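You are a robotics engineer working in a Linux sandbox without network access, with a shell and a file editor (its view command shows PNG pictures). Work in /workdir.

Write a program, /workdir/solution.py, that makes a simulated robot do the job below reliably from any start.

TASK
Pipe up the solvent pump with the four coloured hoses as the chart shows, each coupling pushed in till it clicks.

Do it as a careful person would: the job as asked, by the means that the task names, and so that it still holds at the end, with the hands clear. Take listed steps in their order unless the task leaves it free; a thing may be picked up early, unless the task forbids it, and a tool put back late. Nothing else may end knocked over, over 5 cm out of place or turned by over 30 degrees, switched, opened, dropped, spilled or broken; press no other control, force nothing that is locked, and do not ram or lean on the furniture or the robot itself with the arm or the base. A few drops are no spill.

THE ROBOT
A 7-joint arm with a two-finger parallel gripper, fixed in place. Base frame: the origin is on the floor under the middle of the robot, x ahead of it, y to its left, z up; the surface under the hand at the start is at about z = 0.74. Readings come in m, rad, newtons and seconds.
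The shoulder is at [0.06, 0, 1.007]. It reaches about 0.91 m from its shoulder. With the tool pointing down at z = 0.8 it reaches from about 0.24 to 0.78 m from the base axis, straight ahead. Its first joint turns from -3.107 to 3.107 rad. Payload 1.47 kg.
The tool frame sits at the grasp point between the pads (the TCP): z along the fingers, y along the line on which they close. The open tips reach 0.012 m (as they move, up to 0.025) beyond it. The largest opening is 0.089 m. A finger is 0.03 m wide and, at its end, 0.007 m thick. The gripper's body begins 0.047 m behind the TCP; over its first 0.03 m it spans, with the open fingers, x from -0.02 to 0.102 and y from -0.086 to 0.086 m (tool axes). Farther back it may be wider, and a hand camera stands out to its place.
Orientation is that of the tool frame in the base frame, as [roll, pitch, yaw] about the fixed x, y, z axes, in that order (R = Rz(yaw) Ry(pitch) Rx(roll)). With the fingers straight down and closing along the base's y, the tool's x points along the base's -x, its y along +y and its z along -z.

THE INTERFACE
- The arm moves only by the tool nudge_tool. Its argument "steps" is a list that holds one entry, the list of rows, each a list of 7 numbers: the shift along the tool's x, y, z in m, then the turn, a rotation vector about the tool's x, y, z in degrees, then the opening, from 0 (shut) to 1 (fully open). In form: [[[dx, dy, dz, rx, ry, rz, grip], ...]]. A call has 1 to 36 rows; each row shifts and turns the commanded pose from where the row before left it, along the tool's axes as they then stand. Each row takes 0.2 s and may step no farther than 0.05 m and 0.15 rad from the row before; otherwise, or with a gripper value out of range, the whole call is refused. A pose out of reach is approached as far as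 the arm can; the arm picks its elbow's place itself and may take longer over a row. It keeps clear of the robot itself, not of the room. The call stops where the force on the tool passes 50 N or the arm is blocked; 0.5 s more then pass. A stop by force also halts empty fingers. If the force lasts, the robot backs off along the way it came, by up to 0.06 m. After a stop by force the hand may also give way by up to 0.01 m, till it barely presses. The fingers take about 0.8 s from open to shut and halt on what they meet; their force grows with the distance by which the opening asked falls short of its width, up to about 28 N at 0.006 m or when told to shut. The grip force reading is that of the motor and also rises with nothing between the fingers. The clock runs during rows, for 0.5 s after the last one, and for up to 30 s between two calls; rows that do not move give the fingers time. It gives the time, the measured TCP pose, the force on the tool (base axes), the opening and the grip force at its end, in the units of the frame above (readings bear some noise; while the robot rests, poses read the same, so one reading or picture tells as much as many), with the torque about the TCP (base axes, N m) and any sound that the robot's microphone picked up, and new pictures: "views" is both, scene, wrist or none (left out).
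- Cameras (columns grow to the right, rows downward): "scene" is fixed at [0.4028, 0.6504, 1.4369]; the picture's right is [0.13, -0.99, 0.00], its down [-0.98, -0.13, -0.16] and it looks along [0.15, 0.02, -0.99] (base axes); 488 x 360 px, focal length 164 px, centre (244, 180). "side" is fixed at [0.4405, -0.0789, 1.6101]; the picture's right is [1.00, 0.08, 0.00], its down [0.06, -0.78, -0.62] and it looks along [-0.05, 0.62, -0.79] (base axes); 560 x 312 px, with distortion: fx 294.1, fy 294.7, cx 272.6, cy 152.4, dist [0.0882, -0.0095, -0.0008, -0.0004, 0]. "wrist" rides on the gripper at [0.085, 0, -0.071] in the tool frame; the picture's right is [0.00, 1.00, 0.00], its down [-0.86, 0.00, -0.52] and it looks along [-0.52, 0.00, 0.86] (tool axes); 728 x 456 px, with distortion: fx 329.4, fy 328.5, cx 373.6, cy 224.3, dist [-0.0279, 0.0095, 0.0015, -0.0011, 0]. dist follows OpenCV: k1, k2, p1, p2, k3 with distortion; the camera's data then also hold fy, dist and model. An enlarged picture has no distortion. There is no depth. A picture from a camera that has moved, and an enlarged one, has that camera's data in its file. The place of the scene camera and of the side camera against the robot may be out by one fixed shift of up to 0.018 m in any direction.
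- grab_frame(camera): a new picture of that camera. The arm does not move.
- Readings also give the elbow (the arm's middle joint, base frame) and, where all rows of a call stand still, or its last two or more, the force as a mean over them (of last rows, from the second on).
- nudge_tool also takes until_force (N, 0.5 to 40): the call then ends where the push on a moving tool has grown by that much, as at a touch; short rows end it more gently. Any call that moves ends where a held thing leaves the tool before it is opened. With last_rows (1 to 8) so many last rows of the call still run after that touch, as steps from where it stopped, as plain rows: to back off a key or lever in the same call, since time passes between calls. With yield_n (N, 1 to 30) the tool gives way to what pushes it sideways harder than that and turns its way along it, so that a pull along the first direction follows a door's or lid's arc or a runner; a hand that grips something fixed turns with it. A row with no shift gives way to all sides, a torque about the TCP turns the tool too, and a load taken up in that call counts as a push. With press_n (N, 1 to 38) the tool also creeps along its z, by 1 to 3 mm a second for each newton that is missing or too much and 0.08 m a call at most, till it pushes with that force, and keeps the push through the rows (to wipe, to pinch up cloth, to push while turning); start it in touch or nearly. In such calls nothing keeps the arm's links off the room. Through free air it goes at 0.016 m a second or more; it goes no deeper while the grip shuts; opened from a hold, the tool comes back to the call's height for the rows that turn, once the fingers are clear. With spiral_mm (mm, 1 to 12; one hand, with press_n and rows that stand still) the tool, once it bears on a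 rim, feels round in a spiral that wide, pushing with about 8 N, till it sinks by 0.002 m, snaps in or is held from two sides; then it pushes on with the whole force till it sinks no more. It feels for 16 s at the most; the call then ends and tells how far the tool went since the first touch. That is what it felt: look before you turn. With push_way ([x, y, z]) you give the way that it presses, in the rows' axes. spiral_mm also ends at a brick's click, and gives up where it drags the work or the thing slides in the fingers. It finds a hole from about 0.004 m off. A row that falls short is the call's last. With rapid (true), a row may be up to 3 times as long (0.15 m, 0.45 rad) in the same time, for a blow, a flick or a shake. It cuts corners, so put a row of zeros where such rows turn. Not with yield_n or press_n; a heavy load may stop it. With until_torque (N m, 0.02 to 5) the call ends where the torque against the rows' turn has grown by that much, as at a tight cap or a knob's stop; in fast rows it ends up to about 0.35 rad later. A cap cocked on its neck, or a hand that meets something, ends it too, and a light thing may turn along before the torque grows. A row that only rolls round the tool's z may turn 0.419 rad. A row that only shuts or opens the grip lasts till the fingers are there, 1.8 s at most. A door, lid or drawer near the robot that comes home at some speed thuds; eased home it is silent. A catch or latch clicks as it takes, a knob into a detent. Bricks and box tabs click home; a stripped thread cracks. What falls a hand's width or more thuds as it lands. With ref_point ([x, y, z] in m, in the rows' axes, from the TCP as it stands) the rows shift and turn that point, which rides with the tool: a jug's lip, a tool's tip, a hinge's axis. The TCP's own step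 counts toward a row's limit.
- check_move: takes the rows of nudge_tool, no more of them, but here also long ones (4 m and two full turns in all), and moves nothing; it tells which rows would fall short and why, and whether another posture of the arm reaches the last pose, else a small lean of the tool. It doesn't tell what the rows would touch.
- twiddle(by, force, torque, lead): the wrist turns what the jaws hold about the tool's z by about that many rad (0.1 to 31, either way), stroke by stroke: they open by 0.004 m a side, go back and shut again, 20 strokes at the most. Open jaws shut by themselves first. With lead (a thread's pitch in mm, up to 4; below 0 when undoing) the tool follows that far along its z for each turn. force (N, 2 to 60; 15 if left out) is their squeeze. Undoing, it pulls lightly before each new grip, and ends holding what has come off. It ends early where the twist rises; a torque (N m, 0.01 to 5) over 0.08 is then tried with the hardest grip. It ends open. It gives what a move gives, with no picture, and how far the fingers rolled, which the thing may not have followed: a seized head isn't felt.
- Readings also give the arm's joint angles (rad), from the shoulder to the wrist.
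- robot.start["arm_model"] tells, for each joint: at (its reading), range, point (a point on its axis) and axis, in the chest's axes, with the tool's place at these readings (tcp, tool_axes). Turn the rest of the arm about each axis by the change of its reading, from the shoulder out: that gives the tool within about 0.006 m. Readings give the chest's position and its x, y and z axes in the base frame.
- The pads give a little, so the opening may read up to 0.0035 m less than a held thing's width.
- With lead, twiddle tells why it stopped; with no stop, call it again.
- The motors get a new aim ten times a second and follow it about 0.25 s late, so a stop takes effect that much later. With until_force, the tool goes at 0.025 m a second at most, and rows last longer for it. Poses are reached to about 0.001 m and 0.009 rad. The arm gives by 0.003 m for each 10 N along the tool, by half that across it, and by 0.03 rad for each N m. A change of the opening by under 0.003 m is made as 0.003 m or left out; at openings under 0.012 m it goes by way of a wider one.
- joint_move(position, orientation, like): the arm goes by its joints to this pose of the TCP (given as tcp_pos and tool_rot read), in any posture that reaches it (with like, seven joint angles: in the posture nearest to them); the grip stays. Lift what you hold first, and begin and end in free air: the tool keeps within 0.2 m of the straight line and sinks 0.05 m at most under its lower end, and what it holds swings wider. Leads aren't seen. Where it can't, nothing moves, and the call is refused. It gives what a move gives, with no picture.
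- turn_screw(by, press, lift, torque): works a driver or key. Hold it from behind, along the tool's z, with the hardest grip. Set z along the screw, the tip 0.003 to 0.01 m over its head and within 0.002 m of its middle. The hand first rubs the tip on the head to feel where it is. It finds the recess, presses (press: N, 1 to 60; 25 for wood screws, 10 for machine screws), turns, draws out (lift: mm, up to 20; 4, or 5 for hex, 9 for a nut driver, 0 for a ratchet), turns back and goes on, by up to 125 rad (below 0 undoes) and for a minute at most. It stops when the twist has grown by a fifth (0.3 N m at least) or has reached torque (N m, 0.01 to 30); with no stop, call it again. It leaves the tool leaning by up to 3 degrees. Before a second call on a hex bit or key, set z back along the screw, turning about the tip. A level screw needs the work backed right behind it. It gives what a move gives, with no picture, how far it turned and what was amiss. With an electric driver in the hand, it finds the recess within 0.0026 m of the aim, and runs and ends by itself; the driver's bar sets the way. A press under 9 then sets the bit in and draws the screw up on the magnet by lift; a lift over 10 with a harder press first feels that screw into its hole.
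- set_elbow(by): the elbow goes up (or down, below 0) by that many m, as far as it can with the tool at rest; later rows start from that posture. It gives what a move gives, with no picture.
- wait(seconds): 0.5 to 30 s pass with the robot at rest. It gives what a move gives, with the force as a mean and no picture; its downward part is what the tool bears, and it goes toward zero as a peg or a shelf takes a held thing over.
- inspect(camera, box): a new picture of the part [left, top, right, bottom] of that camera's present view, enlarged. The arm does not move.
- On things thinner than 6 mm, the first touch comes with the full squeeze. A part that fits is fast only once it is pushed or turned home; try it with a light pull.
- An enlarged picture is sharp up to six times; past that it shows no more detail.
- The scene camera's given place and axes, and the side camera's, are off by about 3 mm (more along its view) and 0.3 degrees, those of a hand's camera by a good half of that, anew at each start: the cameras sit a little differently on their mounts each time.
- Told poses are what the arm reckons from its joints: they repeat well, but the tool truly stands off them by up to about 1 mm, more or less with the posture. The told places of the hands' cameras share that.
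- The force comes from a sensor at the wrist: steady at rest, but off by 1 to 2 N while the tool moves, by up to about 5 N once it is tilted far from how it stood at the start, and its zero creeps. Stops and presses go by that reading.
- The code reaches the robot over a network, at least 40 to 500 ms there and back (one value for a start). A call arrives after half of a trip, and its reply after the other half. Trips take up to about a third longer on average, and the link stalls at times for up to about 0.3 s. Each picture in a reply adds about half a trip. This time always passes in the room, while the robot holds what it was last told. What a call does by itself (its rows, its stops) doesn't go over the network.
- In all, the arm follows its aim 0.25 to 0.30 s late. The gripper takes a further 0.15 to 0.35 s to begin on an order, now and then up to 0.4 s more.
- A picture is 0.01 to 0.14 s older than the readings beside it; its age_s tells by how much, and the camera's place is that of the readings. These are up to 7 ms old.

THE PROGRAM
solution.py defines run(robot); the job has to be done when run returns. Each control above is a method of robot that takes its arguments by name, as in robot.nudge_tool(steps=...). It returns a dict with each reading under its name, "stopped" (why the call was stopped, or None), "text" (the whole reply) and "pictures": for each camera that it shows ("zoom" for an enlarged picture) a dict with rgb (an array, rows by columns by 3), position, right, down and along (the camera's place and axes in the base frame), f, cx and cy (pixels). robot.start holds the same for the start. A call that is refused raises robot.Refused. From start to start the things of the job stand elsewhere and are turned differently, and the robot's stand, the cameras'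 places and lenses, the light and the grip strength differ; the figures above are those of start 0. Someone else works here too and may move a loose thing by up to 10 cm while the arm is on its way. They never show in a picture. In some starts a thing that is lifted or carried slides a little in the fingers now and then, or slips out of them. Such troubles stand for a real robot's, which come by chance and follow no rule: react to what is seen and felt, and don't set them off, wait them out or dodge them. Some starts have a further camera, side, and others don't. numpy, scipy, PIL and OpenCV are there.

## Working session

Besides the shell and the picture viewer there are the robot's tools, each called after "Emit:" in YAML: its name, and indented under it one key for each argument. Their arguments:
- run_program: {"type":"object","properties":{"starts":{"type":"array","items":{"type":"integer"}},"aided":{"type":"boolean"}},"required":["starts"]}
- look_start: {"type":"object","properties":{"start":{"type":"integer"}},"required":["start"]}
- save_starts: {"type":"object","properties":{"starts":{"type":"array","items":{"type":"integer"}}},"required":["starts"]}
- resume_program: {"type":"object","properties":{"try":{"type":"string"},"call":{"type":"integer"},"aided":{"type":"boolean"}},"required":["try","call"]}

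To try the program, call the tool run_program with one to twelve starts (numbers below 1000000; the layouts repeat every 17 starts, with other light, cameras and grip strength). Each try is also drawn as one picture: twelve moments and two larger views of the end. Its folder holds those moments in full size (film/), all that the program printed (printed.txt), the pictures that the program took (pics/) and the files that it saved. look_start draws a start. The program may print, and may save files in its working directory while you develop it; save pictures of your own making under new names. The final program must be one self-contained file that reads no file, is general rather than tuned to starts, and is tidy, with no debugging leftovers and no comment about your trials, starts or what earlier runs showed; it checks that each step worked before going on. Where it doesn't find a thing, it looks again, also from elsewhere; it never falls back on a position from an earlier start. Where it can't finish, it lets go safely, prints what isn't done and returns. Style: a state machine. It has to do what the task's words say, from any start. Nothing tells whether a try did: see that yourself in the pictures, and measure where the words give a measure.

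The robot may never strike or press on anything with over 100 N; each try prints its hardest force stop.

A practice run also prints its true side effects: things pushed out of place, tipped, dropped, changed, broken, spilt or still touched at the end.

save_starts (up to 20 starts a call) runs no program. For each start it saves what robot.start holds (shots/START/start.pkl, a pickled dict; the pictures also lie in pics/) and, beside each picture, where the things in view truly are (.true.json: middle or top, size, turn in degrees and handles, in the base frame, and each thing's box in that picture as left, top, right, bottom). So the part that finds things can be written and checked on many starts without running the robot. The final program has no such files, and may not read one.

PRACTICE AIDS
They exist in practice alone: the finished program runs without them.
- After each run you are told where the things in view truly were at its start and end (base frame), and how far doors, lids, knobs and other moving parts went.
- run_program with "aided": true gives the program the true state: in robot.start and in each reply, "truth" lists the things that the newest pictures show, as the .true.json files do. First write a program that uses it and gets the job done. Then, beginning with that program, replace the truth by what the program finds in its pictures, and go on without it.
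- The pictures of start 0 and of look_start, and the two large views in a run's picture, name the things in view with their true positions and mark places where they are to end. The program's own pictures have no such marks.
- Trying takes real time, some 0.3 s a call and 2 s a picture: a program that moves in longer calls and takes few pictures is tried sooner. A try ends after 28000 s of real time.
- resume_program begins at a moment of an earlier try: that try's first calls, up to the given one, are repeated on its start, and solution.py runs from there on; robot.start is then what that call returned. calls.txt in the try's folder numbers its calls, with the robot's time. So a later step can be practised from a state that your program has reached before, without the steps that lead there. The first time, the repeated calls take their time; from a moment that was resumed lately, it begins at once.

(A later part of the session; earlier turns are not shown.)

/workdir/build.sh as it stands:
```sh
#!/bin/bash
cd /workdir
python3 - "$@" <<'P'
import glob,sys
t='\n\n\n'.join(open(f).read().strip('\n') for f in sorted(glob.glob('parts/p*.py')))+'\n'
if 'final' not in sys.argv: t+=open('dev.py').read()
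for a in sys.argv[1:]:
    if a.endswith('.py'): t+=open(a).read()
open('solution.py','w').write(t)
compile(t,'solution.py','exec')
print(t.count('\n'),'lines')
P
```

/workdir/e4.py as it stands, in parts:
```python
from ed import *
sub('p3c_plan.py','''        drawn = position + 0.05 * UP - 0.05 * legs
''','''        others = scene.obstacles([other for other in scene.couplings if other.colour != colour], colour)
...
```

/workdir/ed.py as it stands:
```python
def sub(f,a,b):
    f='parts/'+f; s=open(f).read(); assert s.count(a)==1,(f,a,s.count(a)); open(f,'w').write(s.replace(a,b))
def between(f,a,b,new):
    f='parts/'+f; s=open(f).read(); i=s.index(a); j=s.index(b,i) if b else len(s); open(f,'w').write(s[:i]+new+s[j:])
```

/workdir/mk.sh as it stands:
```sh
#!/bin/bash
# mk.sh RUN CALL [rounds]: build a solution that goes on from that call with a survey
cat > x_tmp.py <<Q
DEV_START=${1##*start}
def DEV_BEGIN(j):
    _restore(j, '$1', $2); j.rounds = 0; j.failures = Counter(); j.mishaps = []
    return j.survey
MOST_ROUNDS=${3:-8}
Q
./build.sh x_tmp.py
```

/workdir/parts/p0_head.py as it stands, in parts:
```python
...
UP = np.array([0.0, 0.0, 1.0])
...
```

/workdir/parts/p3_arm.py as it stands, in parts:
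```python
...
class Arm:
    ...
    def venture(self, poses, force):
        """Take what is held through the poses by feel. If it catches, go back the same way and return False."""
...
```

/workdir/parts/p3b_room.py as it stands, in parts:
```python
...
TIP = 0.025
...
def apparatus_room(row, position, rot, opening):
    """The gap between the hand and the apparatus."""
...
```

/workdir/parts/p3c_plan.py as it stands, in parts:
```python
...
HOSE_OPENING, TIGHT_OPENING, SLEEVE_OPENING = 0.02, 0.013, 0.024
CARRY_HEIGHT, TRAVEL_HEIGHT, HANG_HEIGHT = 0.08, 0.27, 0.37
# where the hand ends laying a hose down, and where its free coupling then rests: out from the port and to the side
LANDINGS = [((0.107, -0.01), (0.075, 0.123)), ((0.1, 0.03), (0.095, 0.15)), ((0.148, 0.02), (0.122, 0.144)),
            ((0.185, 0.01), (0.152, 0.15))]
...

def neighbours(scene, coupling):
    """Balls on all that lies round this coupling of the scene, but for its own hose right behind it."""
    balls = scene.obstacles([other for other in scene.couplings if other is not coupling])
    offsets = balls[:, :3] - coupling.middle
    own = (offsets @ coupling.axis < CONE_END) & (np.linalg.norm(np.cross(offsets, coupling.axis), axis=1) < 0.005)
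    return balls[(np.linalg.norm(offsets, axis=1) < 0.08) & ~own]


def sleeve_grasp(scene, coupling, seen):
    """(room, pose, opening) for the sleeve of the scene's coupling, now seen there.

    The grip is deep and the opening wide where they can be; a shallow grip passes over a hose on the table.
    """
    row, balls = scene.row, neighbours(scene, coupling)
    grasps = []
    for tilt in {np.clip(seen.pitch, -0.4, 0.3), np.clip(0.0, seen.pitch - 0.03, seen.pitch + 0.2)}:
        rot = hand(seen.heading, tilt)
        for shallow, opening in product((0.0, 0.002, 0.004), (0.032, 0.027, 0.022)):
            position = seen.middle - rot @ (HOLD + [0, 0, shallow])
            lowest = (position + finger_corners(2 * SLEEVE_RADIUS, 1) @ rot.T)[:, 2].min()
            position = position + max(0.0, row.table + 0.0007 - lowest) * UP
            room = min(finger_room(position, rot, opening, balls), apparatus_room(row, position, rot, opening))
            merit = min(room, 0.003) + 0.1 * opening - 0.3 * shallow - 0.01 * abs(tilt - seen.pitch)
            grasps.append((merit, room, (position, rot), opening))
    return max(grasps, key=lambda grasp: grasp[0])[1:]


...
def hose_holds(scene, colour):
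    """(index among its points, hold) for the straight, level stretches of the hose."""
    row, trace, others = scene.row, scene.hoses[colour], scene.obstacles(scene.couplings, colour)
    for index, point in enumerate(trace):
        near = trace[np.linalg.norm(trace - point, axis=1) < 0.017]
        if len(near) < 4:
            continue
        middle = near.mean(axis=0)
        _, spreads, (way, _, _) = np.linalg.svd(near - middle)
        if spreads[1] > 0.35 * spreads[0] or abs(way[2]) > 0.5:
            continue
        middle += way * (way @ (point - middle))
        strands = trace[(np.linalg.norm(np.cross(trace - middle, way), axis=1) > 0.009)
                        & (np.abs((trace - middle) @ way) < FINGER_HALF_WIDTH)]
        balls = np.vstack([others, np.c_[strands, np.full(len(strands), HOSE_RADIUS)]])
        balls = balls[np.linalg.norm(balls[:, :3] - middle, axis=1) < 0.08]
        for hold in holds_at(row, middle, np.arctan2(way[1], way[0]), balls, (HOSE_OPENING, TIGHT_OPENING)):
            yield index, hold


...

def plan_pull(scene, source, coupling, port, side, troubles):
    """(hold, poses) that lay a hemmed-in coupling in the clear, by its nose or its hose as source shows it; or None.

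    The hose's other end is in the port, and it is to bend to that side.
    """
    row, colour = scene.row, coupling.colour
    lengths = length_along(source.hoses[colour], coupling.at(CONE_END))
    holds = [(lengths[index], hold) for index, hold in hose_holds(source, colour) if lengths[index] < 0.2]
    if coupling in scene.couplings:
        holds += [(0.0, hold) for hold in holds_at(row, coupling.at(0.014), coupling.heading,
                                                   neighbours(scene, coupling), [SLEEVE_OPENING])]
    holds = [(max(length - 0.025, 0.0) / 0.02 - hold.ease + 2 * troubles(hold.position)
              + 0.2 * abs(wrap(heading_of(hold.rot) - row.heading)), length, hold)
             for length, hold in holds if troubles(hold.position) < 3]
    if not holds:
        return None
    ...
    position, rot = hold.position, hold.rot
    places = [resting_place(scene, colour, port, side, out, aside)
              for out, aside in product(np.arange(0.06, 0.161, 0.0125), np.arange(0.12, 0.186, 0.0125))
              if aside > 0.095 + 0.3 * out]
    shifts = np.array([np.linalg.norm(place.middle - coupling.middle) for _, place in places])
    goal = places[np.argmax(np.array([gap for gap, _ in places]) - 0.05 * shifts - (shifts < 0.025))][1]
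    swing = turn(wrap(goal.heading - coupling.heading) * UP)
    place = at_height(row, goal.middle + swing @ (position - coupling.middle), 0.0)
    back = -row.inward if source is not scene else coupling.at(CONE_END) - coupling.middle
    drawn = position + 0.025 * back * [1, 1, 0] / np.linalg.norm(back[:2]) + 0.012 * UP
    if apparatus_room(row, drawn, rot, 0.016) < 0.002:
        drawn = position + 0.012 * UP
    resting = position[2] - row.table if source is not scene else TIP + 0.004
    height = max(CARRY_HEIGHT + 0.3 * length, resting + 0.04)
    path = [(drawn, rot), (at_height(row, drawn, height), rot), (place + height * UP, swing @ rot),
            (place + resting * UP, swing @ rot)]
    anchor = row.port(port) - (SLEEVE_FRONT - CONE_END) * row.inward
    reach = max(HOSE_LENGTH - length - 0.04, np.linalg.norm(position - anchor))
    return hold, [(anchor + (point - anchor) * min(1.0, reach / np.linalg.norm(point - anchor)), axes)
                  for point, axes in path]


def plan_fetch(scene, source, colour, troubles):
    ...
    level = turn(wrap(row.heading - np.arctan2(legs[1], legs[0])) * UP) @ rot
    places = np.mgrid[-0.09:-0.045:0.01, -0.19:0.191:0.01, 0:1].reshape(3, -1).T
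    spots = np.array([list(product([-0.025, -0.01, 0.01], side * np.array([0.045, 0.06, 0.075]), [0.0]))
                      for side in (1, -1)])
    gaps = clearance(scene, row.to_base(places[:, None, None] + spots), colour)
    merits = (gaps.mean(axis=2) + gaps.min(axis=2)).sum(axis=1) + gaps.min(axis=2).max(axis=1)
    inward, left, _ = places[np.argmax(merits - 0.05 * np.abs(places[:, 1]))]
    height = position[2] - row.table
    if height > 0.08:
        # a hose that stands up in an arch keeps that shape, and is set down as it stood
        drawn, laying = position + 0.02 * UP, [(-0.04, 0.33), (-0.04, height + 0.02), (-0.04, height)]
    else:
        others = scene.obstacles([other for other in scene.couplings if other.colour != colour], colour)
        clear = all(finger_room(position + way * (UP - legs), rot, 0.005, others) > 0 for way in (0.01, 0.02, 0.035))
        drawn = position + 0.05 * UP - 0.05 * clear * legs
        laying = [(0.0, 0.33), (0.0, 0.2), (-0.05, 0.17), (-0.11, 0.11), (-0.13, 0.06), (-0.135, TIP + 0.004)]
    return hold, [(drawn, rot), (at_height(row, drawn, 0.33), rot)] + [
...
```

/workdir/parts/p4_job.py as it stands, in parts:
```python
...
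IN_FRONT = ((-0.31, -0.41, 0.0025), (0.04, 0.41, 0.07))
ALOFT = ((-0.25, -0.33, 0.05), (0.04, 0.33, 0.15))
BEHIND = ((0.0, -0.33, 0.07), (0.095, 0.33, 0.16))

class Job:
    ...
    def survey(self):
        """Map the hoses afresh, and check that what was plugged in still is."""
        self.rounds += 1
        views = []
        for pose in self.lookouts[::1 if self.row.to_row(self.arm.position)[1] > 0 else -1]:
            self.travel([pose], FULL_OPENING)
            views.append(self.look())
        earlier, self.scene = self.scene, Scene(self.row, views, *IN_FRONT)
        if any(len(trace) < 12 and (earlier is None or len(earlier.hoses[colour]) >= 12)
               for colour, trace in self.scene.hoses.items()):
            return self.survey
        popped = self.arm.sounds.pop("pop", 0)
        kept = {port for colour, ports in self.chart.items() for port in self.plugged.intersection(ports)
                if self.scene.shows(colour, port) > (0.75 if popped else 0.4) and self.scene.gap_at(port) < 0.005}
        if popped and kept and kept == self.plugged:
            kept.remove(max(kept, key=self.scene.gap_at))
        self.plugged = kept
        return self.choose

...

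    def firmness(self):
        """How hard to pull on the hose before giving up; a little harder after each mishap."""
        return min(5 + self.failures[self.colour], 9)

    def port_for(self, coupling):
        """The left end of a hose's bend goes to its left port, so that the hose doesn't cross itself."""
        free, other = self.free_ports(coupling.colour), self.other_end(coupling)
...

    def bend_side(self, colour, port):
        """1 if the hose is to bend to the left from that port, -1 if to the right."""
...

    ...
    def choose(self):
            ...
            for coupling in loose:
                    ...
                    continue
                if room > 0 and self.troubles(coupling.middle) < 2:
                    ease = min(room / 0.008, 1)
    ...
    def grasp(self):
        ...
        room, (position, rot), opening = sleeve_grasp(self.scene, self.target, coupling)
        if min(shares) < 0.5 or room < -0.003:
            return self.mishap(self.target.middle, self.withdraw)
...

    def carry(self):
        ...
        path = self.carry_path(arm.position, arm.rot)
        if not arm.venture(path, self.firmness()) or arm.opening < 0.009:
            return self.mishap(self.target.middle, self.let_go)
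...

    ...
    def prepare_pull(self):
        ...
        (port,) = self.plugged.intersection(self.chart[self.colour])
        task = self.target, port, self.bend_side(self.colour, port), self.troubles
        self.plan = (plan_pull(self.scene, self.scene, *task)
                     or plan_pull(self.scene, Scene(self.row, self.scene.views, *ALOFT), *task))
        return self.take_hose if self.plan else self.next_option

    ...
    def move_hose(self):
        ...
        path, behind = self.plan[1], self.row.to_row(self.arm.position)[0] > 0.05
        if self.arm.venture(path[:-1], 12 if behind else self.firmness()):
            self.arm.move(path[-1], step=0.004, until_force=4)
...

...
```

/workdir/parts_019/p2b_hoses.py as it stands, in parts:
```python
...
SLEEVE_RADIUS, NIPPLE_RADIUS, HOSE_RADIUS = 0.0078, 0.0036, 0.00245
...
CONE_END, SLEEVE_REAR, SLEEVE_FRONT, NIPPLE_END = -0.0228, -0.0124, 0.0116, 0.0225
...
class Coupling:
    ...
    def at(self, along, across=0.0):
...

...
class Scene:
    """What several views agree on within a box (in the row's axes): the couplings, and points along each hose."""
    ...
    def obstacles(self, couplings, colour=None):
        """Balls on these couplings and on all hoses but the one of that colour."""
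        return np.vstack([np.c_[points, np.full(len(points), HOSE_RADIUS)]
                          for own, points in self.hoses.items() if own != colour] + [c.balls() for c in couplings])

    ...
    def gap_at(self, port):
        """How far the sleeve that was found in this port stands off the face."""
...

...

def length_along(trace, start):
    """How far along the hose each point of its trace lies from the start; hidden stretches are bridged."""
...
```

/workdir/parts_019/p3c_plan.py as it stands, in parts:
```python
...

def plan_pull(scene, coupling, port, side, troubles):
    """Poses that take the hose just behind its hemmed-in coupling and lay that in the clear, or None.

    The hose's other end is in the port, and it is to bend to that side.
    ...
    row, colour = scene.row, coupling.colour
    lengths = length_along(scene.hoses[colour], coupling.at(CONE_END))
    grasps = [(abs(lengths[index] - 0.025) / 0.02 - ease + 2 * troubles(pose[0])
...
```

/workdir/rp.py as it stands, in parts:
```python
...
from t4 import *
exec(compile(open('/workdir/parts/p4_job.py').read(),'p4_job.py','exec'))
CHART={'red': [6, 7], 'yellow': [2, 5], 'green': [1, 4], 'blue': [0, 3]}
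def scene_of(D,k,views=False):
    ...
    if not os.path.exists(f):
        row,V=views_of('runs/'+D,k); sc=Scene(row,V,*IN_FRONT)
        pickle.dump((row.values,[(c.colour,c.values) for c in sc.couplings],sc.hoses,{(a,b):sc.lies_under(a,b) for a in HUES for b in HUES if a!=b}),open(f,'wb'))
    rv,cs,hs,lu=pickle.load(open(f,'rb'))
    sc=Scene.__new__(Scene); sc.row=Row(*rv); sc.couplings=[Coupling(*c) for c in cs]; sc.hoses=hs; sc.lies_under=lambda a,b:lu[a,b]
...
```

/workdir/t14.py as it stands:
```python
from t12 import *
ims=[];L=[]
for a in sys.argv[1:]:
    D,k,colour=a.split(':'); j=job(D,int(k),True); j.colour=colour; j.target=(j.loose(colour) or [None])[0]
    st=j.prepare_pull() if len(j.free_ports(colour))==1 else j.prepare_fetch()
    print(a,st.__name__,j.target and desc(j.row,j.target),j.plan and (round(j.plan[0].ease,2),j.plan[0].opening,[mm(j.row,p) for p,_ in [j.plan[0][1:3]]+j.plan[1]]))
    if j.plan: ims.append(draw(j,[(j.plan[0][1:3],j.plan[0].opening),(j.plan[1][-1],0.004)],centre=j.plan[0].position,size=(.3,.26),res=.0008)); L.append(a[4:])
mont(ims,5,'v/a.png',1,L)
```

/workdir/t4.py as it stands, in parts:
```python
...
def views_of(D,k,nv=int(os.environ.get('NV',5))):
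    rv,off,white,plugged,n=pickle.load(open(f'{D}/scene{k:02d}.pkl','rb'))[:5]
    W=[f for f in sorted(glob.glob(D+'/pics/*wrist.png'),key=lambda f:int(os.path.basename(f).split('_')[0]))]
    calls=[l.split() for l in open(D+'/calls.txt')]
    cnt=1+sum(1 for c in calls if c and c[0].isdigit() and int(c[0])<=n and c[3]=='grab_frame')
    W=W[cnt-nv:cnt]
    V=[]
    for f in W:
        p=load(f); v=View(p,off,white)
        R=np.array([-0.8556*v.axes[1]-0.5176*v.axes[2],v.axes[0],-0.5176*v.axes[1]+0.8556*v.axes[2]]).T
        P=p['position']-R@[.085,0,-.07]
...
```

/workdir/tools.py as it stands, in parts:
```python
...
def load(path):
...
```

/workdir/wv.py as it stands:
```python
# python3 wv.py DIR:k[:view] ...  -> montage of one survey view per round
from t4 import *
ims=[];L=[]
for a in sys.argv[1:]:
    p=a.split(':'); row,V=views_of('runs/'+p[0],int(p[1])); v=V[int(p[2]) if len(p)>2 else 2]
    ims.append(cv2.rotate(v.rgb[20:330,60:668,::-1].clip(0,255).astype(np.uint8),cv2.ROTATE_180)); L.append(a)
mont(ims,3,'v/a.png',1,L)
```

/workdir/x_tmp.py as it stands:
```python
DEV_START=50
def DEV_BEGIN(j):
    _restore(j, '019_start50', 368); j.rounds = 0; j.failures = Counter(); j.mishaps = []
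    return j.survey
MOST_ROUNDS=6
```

View /workdir/v/a.png

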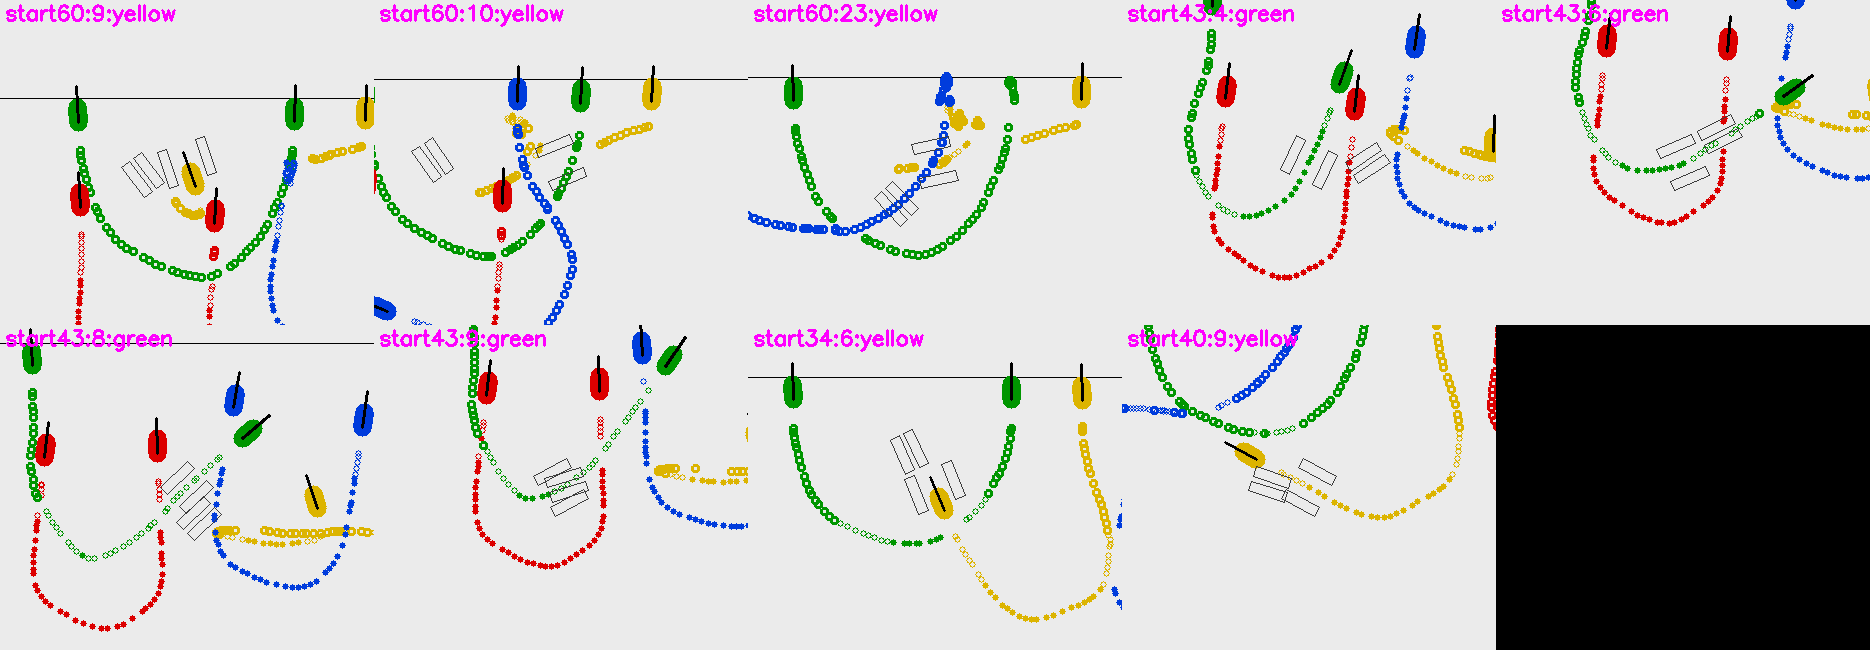

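```bash
cd /workdir && cat > e5.py <<'P'
from ed import *
sub('p3c_plan.py','''def plan_pull(scene, source, coupling, port, side, troubles):
    """(hold, poses) that lay a hemmed-in coupling in the clear, by its nose or its hose as source shows it; or None.
''','''def plan_pull(scene, coupling, port, side, troubles):
    """(hold, poses) that take a hemmed-in coupling by its nose or by its hose and lay it in the clear, or None.
''')
sub('p3c_plan.py','length_along(source.hoses[colour], coupling.at(CONE_END))','length_along(scene.hoses[colour], coupling.at(CONE_END))')
sub('p3c_plan.py','hose_holds(source, colour) if lengths','hose_holds(scene, colour) if lengths')
between('p3c_plan.py','    back = -row.inward if','    height = max(CARRY','''    standing = position[2] > row.table + ARCH_HEIGHT
    back = -row.inward if standing else position - coupling.middle if length else -coupling.axis
    drawn = position + 0.025 * back * [1, 1, 0] / np.linalg.norm(back[:2]) + 0.012 * UP
    if apparatus_room(row, drawn, rot, 0.016) < 0.002:
        drawn = position + 0.012 * UP
    resting = position[2] - row.table if standing else TIP + 0.004
''')
sub('p3c_plan.py','    if height > 0.08:','    if height > ARCH_HEIGHT:')
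sub('p3c_plan.py','''CARRY_HEIGHT, TRAVEL_HEIGHT, HANG_HEIGHT = 0.08, 0.27, 0.37
''','''CARRY_HEIGHT, TRAVEL_HEIGHT, HANG_HEIGHT = 0.08, 0.27, 0.37
ARCH_HEIGHT = 0.08  # a hose that is taken higher up than this stands in an arch
''')
sub('p4_job.py','ALOFT = ((-0.25, -0.33, 0.05), (0.04, 0.33, 0.15))\n','IN_FRONT_TALL = (IN_FRONT[0], (0.04, 0.41, 0.14))\n')
between('p4_job.py','        task = self.target, port','        return self.take_hose if self.plan','''        self.plan = plan_pull(self.scene, self.target, port, self.bend_side(self.colour, port), self.troubles)
''')
sub('p4_job.py','''        if any(len(trace) < 12 and (earlier''','''        if np.sum(np.vstack(list(self.scene.hoses.values()))[:, 2] > self.row.table + 0.06) > 2:
            self.scene = Scene(self.row, views, *IN_FRONT_TALL)
        if any(len(trace) < 12 and (earlier''')
P
python3 e5.py; pgrep -f rp.py; python3 - <<'P'
import glob,pickle,numpy as np,os
n=0
for f in sorted(glob.glob('/workdir/cache/*.pkl')):
    rv,cs,hs,lu=pickle.load(open(f,'rb'))
    k=np.sum(np.vstack(list(hs.values()))[:,2]>rv[2]+.06)
    if k: print(f[15:-4],k,end='; ')
    if k>2: os.remove(f)
P
python3 - <<'P'
s=open('/workdir/rp.py').read()
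s=s.replace("sc=Scene(row,V,*IN_FRONT)\n","sc=Scene(row,V,*IN_FRONT)\n        if np.sum(np.vstack(list(sc.hoses.values()))[:,2]>row.table+.06)>2: sc=Scene(row,V,*IN_FRONT_TALL)\n")
open('/workdir/rp.py','w').write(s)
P
time python3 t14.py 019_start60:{3,9,10,21,23}:yellow
```

```text
016_start11_1 1; 016_start11_2 1; 016_start11_3 1; 016_start11_4 1; 016_start11_5 2; 016_start1_1 1; 016_start4_1 2; 016_start4_2 2; 016_start4_3 2; 016_start4_4 2; 016_start4_6 2; 016_start4_7 2; 016_start4_8 2; 016_start4_9 1; 016_start8_1 2; 016_start8_2 1; 016_start8_3 1; 016_start8_4 1; 016_start8_5 1; 016_start8_6 1; 016_start8_7 1; 019_start34_5 1; 019_start39_2 2; 019_start39_3 1; 019_start39_4 1; 019_start39_5 1; 019_start43_10 9; 019_start43_11 7; 019_start43_12 11; 019_start43_13 8; 019_start43_14 8; 019_start43_15 8; 019_start43_16 4; 019_start43_17 11; 019_start43_18 13; 019_start43_19 3; 019_start43_20 3; 019_start43_3 5; 019_start43_4 5; 019_start43_5 7; 019_start43_6 6; 019_start43_7 13; 019_start43_8 11; 019_start43_9 9; 019_start46_1 1; 019_start46_2 1; 019_start46_3 2; 019_start46_4 2; 019_start46_5 2; 019_start46_6 1; 019_start46_7 1; 019_start60_10 5; 019_start60_11 4; 019_start60_12 4; 019_start60_13 4; 019_start60_14 5; 019_start60_15 7; 019_start60_16 4; 019_start60_17 6; 019_start60_18 6; 019_start60_19 5; 019_start60_20 4; 019_start60_21 6; 019_start60_22 8; 019_start60_23 10; 019_start60_24 9; 019_start60_25 10; 019_start60_3 5; 019_start60_4 5; 019_start60_5 8; 019_start60_6 7; 019_start60_7 10; 019_start60_8 9; 019_start60_9 6; 019_start60:3:yellow take_hose yellow[-127, -137, 9]h-27p-0 (2.0, 0.02, [[-131, -23, 91], [-131, -23, 111], [-131, -23, 330], [-130, -130, 330], [-130, -130, 111], [-130, -130, 91]])
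019_start60:9:yellow take_hose yellow[-64, 46, 8]h19p0 (np.float64(1.03), 0.024, [[-51, 50, 26], [-75, 42, 38], [-75, 42, 80], [-61, 86, 80], [-61, 86, 29]])
019_start60:10:yellow take_hose yellow[-18, 42, 4]h64p0 (2.0, 0.02, [[-79, 12, 119], [-97, 1, 120], [-90, -9, 133], [-99, 10, 108], [-104, 19, 89]])
019_start60:21:yellow take_hose yellow[-32, 12, 11]h41p15 (2.0, 0.02, [[-73, 25, 113], [-92, 14, 116], [-87, 3, 131], [-76, 27, 108], [-79, 37, 87]])
019_start60:23:yellow take_hose yellow[-76, 64, 28]h100p0 (2.0, 0.02, [[-68, 24, 116], [-93, 23, 126], [-87, 11, 142], [-79, 28, 127], [-84, 42, 104]])
real	1m1.751s
user	1m4.553s
sys	0m2.428s
```

View /workdir/v/a.png

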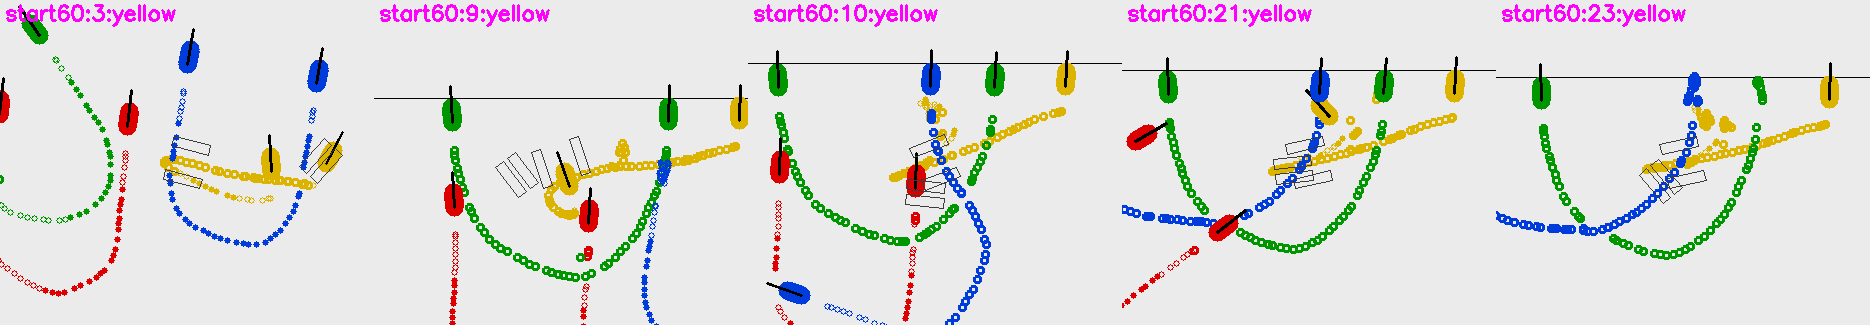

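```bash
cd /workdir && ./mk.sh 019_start60 708 7
```

```text
1530 lines
```

Emit:
resume_program:
  try: "019_start60"
  call: 708

```text
start 60: the program ran to its end; ended at 2220 s after 231 calls; force stops 0; side effects: none; picture: runs/022_start60/film.png
truly, at the start (base frame, m): green hose middle [0.372, 0.08, 0.745]; green coupling middle [0.418, 0.174, 0.748], turned -55.0 degrees; green coupling middle [0.476, 0.088, 0.747], turned -56.0 degrees; red hose middle [0.319, 0.074, 0.743]; red coupling middle [0.414, 0.117, 0.747], turned -97.0 degrees; red coupling middle [0.404, 0.014, 0.747], turned -95.0 degrees; blue hose middle [0.356, -0.072, 0.743]; blue coupling middle [0.454, -0.035, 0.747], turned -99.0 degrees; blue coupling middle [0.438, -0.137, 0.747], turned -98.0 degrees; yellow hose middle [0.568, -0.178, 0.805]; yellow coupling middle [0.597, -0.144, 0.75], turned -95.0 degrees; yellow coupling middle [0.578, -0.256, 0.748], turned -94.0 degrees; spares carton middle [0.725, -0.41, 0.975], turned -93.0 degrees; stock jar middle [0.725, -0.41, 1.242], turned -99.0 degrees; spares carton middle [0.725, -0.482, 0.975], turned -90.0 degrees
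truly, at the end (base frame, m): green hose middle [0.403, 0.04, 0.762]; green coupling middle [0.487, 0.127, 0.77], turned -88.0 degrees; green coupling middle [0.487, -0.046, 0.77], turned -92.0 degrees; red hose middle [0.396, -0.191, 0.751]; red coupling middle [0.483, -0.154, 0.77], turned -93.0 degrees; red coupling middle [0.486, -0.235, 0.77], turned -90.0 degrees; blue hose middle [0.41, 0.109, 0.765]; blue coupling middle [0.488, 0.214, 0.77], turned -88.0 degrees; blue coupling middle [0.488, 0.006, 0.77], turned -92.0 degrees; yellow hose middle [0.439, -0.012, 0.812]; yellow coupling middle [0.452, 0.039, 0.75], turned -57.0 degrees; yellow coupling middle [0.487, -0.102, 0.771], turned -92.0 degrees
Not connected: DRAIN
```

```bash
cd /workdir && python3 sm.py runs/022_start60; grep -E "survey|take_hose|grasp|align|heard" runs/022_start60/log.txt | cut -c1-300 | sed 's/np.float64//g'; python3 wv.py 022_start60:{1,2,3,4,6,8}:1
```

```text
== runs/022_start60
#1@10 pull yellow o3.9 z114.7 [-68,24,116]>[-85,48] !16:4N
#2@30 pull yellow o3.9 z122.7 [-66,15,124]>[-72,19] !38:5N
#3@56 pull yellow[-37,49,11]h36p12 o3.9 z133.9 [-59,17,135]>[-72,29]
#4@91 pull yellow[-48,51,11]h32p15 o3.9 z137.7 [-56,4,139]>[-58,21]
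#5@126 pull yellow[-51,53,11]h31p15 o3.9 z137.8 [-56,5,138]>[-56,20]
#6@161 pull yellow[-52,54,11]h36p13 o3.9 z132.0 [-64,20,133]>[-65,32]
#7@196 pull yellow[-54,54,11]h30p16 o4.3 z134.1 [-48,-7,135]>[-44,11]
#8@230
[10 t1688 r24] survey: #1  | in [0, 1, 3, 4, 5, 6, 7] gaps [(0.5), (1.1), 0.0, 0.0, (0.5), (4.7), (1.5)] shows [1.0, 1.0, 0.9, 0.9, 1.0, 1.0, 1.0]
[15 t1709 r40] take_hose: from 0.02 open 0.0039 z 114.7 path [[-68, 24, 116], [-93, 24, 128], [-88, 16, 146], [-79, 33, 131], [-85, 48, 106]] -> move_hose
[30 t1739 r84] survey: #2  | in [0, 1, 3, 4, 5, 6, 7] gaps [(0.7), (1.3), 0.0, 0.0, (1.0), (4.9), (1.4)] shows [1.0, 1.0, 0.8, 0.6, 1.0, 1.0, 1.0]
[35 t1760 r101] take_hose: from 0.02 open 0.0039 z 122.7 path [[-66, 15, 124], [-86, 5, 126], [-80, -6, 138], [-67, 3, 135], [-72, 19, 116]] -> move_hose
[56 t1806 r175] survey: #3 yellow[-37, 49, 11]h36p12 | in [0, 1, 3, 4, 5, 6, 7] gaps [(0.7), (1.1), (0.5), (1.4), (1.5), (4.9), (1.6)] shows [1.0, 1.0, 1.0, 1.0, 1.0, 1.0, 1.0]
[64 t1838 r200] take_hose: from 0.02 open 0.0039 z 133.9 path [[-59, 17, 135], [-79, 8, 137], [-75, -3, 148], [-68, 15, 135], [-72, 29, 116]] -> move_hose
[91 t1889 r270] survey: #4 yellow[-48, 51, 11]h32p15 | in [0, 1, 3, 4, 5, 6, 7] gaps [(0.7), (1.1), (0.4), (0.5), (1.6), (4.9), (1.6)] shows [1.0, 1.0, 1.0, 1.0, 1.0, 1.0, 1.0]
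[99 t1919 r292] take_hose: from 0.02 open 0.0039 z 137.7 path [[-56, 4, 139], [-77, -4, 140], [-72, -15, 149], [-55, 5, 138], [-58, 21, 121]] -> move_hose
[126 t1969 r361] survey: #5 yellow[-51, 53, 11]h31p15 | in [0, 1, 3, 4, 5, 6, 7] gaps [(0.6), (1.1), (0.0), (0.2), (1.5), (4.7), (1.6)] shows [1.0, 1.0, 1.0, 1.0, 1.0, 1.0, 1.0]
[134 t1999 r384] take_hose: from 0.02 open 0.0039 z 137.8 path [[-56, 5, 138], [-77, -4, 140], [-71, -15, 149], [-53, 5, 138], [-56, 20, 121]] -> move_hose
[161 t2049 r462] survey: #6 yellow[-52, 54, 11]h36p13 | in [0, 1, 3, 4, 5, 6, 7] gaps [(0.7), (1.2), (0.7), (0.4), (1.5), (4.9), (1.7)] shows [1.0, 1.0, 1.0, 1.0, 1.0, 1.0, 1.0]
[169 t2086 r490] take_hose: from 0.02 open 0.0039 z 132.0 path [[-64, 20, 133], [-84, 11, 135], [-79, 0, 147], [-62, 17, 137], [-65, 32, 117]] -> move_hose
[196 t2136 r562] survey: #7 yellow[-54, 54, 11]h30p16 | in [0, 1, 3, 4, 5, 6, 7] gaps [(0.9), (1.5), (0.5), (0.6), (1.7), (4.9), (1.6)] shows [1.0, 1.0, 1.0, 0.9, 1.0, 1.0, 1.0]
[203 t2169 r590] take_hose: from 0.02 open 0.0043 z 134.1 path [[-48, -7, 135], [-70, -15, 136], [-65, -25, 145], [-43, -5, 134], [-44, 11, 119]] -> move_hose
[230 t2220 r669] survey: #8 yellow[-49, 49, 11]h34p14 | in [0, 1, 3, 4, 5, 6, 7] gaps [(0.8), (1.3), (0.5), (0.4), (1.6), (5.0), (1.8)] shows [1.0, 1.0, 1.0, 0.9, 1.0, 1.0, 1.0]Traceback (most recent call last):
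  File "/workdir/wv.py", line 5, in <module>
    p=a.split(':'); row,V=views_of('runs/'+p[0],int(p[1])); v=V[int(p[2]) if len(p)>2 else 2]
                                                              ~^^^^^^^^^^^^^^^^^^^^^^^^^^^^^^
IndexError: list index out of range
```

View /workdir/v/a.png

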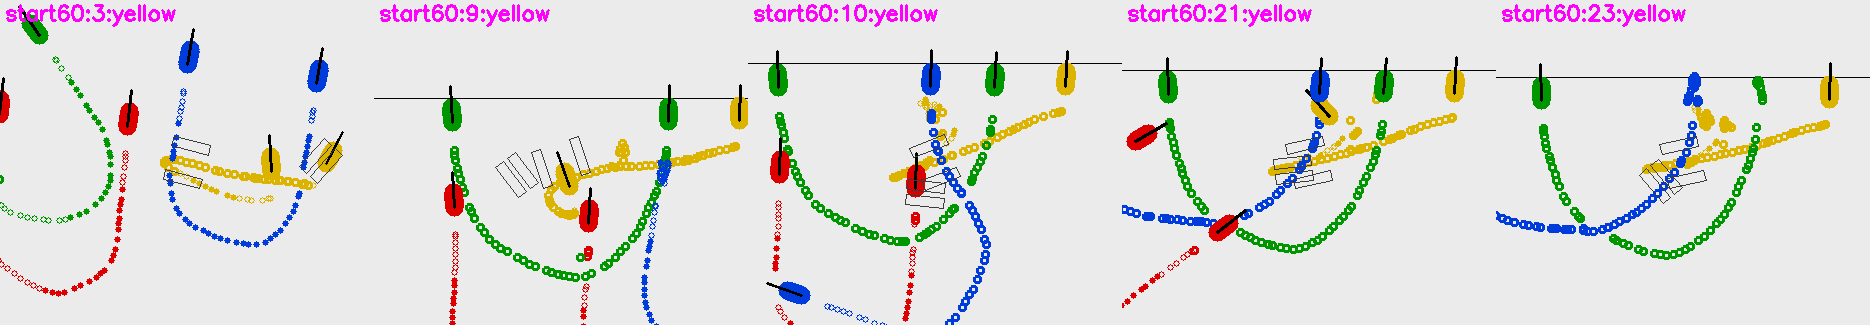

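```bash
cd /workdir && grep -E "survey: #2[2-5]" runs/019_start60/log.txt | cut -c1-250 | sed 's/np.float64//g'; python3 - <<'P'
import glob,re,numpy as np
G=[]
for f in sorted(glob.glob('/workdir/runs/01[69]_*/log.txt')):
    for l in open(f):
        m=re.search(r'in (\[.*?\]) gaps (\[.*?\])',l)
        if m:
            g=eval(m[2]); G+=g
            if g and max(g)>2.2: print(f[14:-8],l.split()[4],m[1],[float(x) for x in g])
G=np.array(G); print(len(G),np.percentile(G,[1,10,50,90,99,100]),(G==0).mean())
P
ls runs/022_start60/pics | head -12; ls runs/022_start60/pics | wc -l
```

```text
[669 t1601 r2190] survey: #22 red[-71, -267, 9]h-21p-8 | in [0, 1, 3, 4, 5, 6] gaps [(0.6), (1.2), 0.0, 0.0, (0.4), (0.1)] shows [1.0, 1.0, 1.0, 0.8, 1.0, 1.0]
[708 t1678 r2293] survey: #23  | in [0, 1, 3, 4, 5, 6, 7] gaps [(0.6), (1.2), 0.0, 0.0, (0.2), (-0.1), (-0.5)] shows [1.0, 1.0, 0.8, 0.8, 1.0, 1.0, 1.0]
[718 t1694 r2316] survey: #24  | in [0, 1, 3, 4, 5, 6, 7] gaps [(0.9), (1.2), 0.0, 0.0, (0.4), (-0.0), (-0.4)] shows [1.0, 1.0, 0.8, 0.8, 1.0, 1.0, 1.0]
[728 t1710 r2340] survey: #25  | in [0, 1, 3, 4, 5, 6, 7] gaps [(0.8), (1.5), 0.0, 0.0, (0.7), (0.2), (-0.1)] shows [1.0, 1.0, 0.8, 0.7, 1.0, 1.0, 1.0]
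016_start3 #6 [0, 2, 3, 5] [2.5, 1.6, 1.4, 1.0]
019_start43 #19 [1, 2, 3, 4, 5, 6, 7] [0.4, 1.7, -0.4, 0.9, 2.3, -0.4, -0.5]
019_start43 #20 [0, 1, 2, 3, 4, 5, 6, 7] [0.7, 0.4, 1.7, -0.0, 0.7, 2.4, -0.2, -0.3]
1305 [-1.    -0.4    0.3    1.2    1.796  2.5  ] 0.07509578544061303
1004_wrist.json
1004_wrist.png
1009_wrist.json
1009_wrist.png
772_wrist.json
772_wrist.png
773_wrist.json
773_wrist.png
775_wrist.json
775_wrist.png
777_wrist.json
777_wrist.png
84
```

```bash
cd /workdir && head -3 runs/022_start60/calls.txt; tail -2 runs/022_start60/calls.txt; python3 - <<'P'
s=open('/workdir/t4.py').read()
a=s.index("    W=[f for f in sorted(glob.glob(D+'/pics"); b=s.index("    V=[]")
s=s[:a]+'''    W=[f for f in sorted(glob.glob(D+'/pics/*wrist.png'),key=lambda f:int(os.path.basename(f).split('_')[0]))]
    calls=[l.split() for l in open(D+'/calls.txt')]; calls=[c for c in calls if c and c[0].isdigit()]
    if not os.path.basename(W[0]).startswith('000'):
        last=pickle.load(open(D+'/states.pkl','rb')); off=int(calls[-1][0])-max(last)
        cnt=len(W)-sum(1 for c in calls if int(c[0])>n+off and c[3]=='grab_frame')
    else: cnt=1+sum(1 for c in calls if int(c[0])<=n and c[3]=='grab_frame')
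    W=W[cnt-nv:cnt]
'''.replace("off=int","shift=int").replace("n+off","n+shift")+s[b:]
open('/workdir/t4.py','w').write(s)
P
python3 wv.py 022_start60:{1,3,7}:1 022_start60:{1,3,7}:2 022_start60:{1,3,7}:3
```

```text
1 1.4 s nudge_tool
2 5.2 s joint_move
3 9.1 s joint_move
938 2219.8 s nudge_tool
939 2220.1 s grab_frame
```

View /workdir/v/a.png

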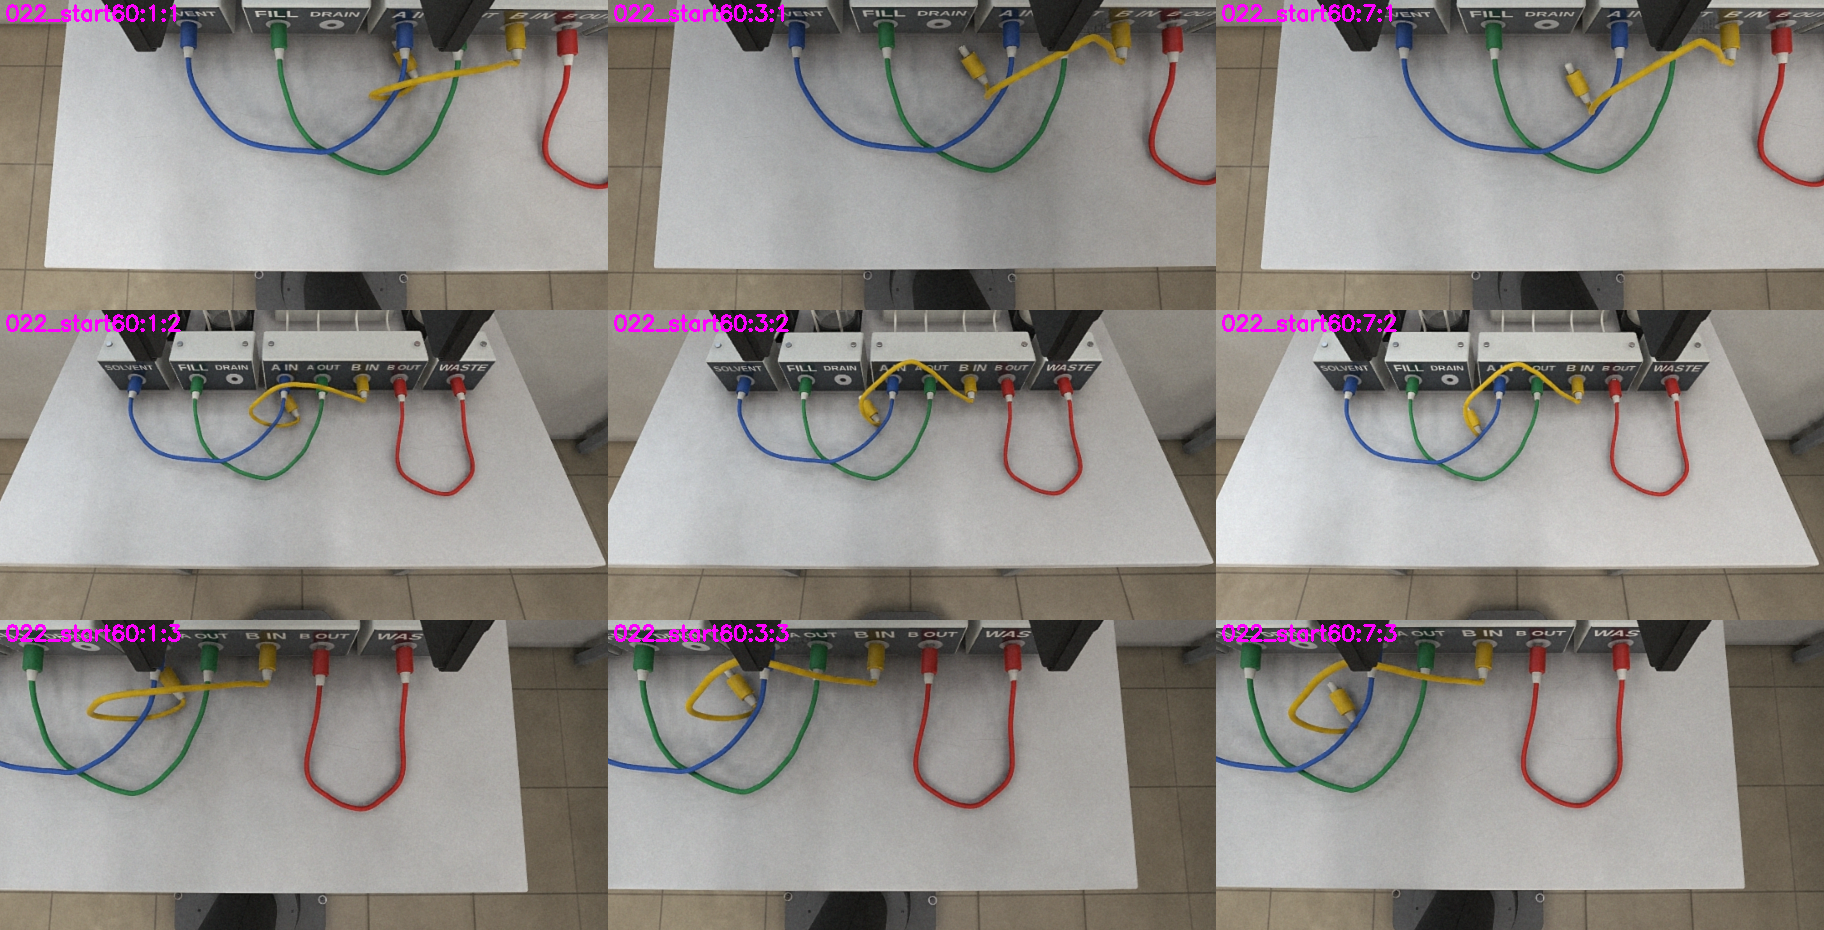

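```bash
cd /workdir && cat > e6.py <<'P'
from ed import *
between('p3c_plan.py','def neighbours','def sleeve_grasp','''def neighbours(scene, coupling):
    """Balls on all that lies round this coupling of the scene, but for its own hose right behind it or overhead."""
    trace = scene.hoses[coupling.colour]
    offsets = trace - coupling.middle
    behind = (offsets @ coupling.axis < CONE_END) & (np.linalg.norm(np.cross(offsets, coupling.axis), axis=1) < 0.005)
    balls = np.vstack([scene.obstacles([other for other in scene.couplings if other is not coupling], coupling.colour),
                       hose_balls(trace[~behind & (offsets[:, 2] < 0.025)])])
    return balls[np.linalg.norm(balls[:, :2] - coupling.middle[:2], axis=1) < 0.08]


''')
sub('p3c_plan.py','np.vstack([others, np.c_[strands, np.full(len(strands), HOSE_RADIUS)]])','np.vstack([others, hose_balls(strands)])')
sub('p2b_hoses.py','''        return np.vstack([np.c_[points, np.full(len(points), HOSE_RADIUS)]
                          for own, points in self.hoses.items() if own != colour] + [c.balls() for c in couplings])''','''        return np.vstack([hose_balls(points) for own, points in self.hoses.items() if own != colour]
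                         + [coupling.balls() for coupling in couplings])''')
sub('p2b_hoses.py','def length_along(','''def hose_balls(points):
    return np.c_[points, np.full(len(points), HOSE_RADIUS)]


def length_along(''')
sub('p4_job.py','self.scene.gap_at(port) < 0.005}','self.scene.gap_at(port) < 0.0035}')
P
python3 e6.py; python3 t12.py 022_start60:{3,4,7}:yellow 019_start60:9:yellow 019_start43:16:yellow; ./build.sh; rm -rf parts_023; cp -r parts parts_023
```

```text
022_start60:3:yellow yellow[-37, 49, 11]h36p12 -6.5 0.022 28.0
022_start60:4:yellow yellow[-48, 51, 11]h32p15 -0.5 0.027 28.4
022_start60:7:yellow yellow[-54, 54, 11]h30p16 -2.0 0.027 28.4
019_start60:9:yellow yellow[-64, 46, 8]h19p0 -4.3 0.032 30.8
019_start43:16:yellow yellow[-53, 40, 8]h-37p0 2.3 0.022 26.4
1531 lines
```

View /workdir/v/a.png

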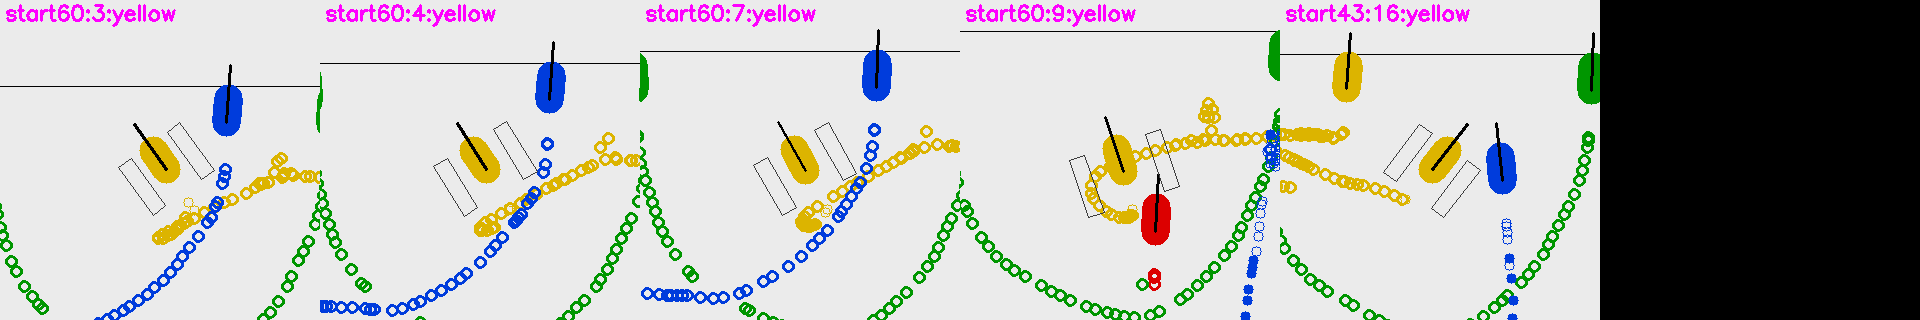

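```bash
cd /workdir && cat > e7.py <<'P'
from ed import *
between('p4_job.py','    def firmness(self)','    def port_for','''    def boldness(self, colour):
        """From 0 to 4: after each mishap with a hose, the hand pulls a little harder and makes do with less room."""
        return min(self.failures[colour], 4)

''')
sub('p4_job.py','12 if behind else self.firmness()','12 if behind else 5 + self.boldness(self.colour)')
sub('p4_job.py','arm.venture(path, self.firmness())','arm.venture(path, 5 + self.boldness(self.colour))')
sub('p4_job.py','if room > 0 and self.troubles','if room > -0.001 * self.boldness(colour) and self.troubles')
sub('p4_job.py','if min(shares) < 0.5 or room < -0.003:','if min(shares) < 0.5 or room < -0.003 - 0.001 * self.boldness(self.colour):')
P
python3 e7.py; ./build.sh; rm -rf parts_023; cp -r parts parts_023
```

```text
1531 lines
```

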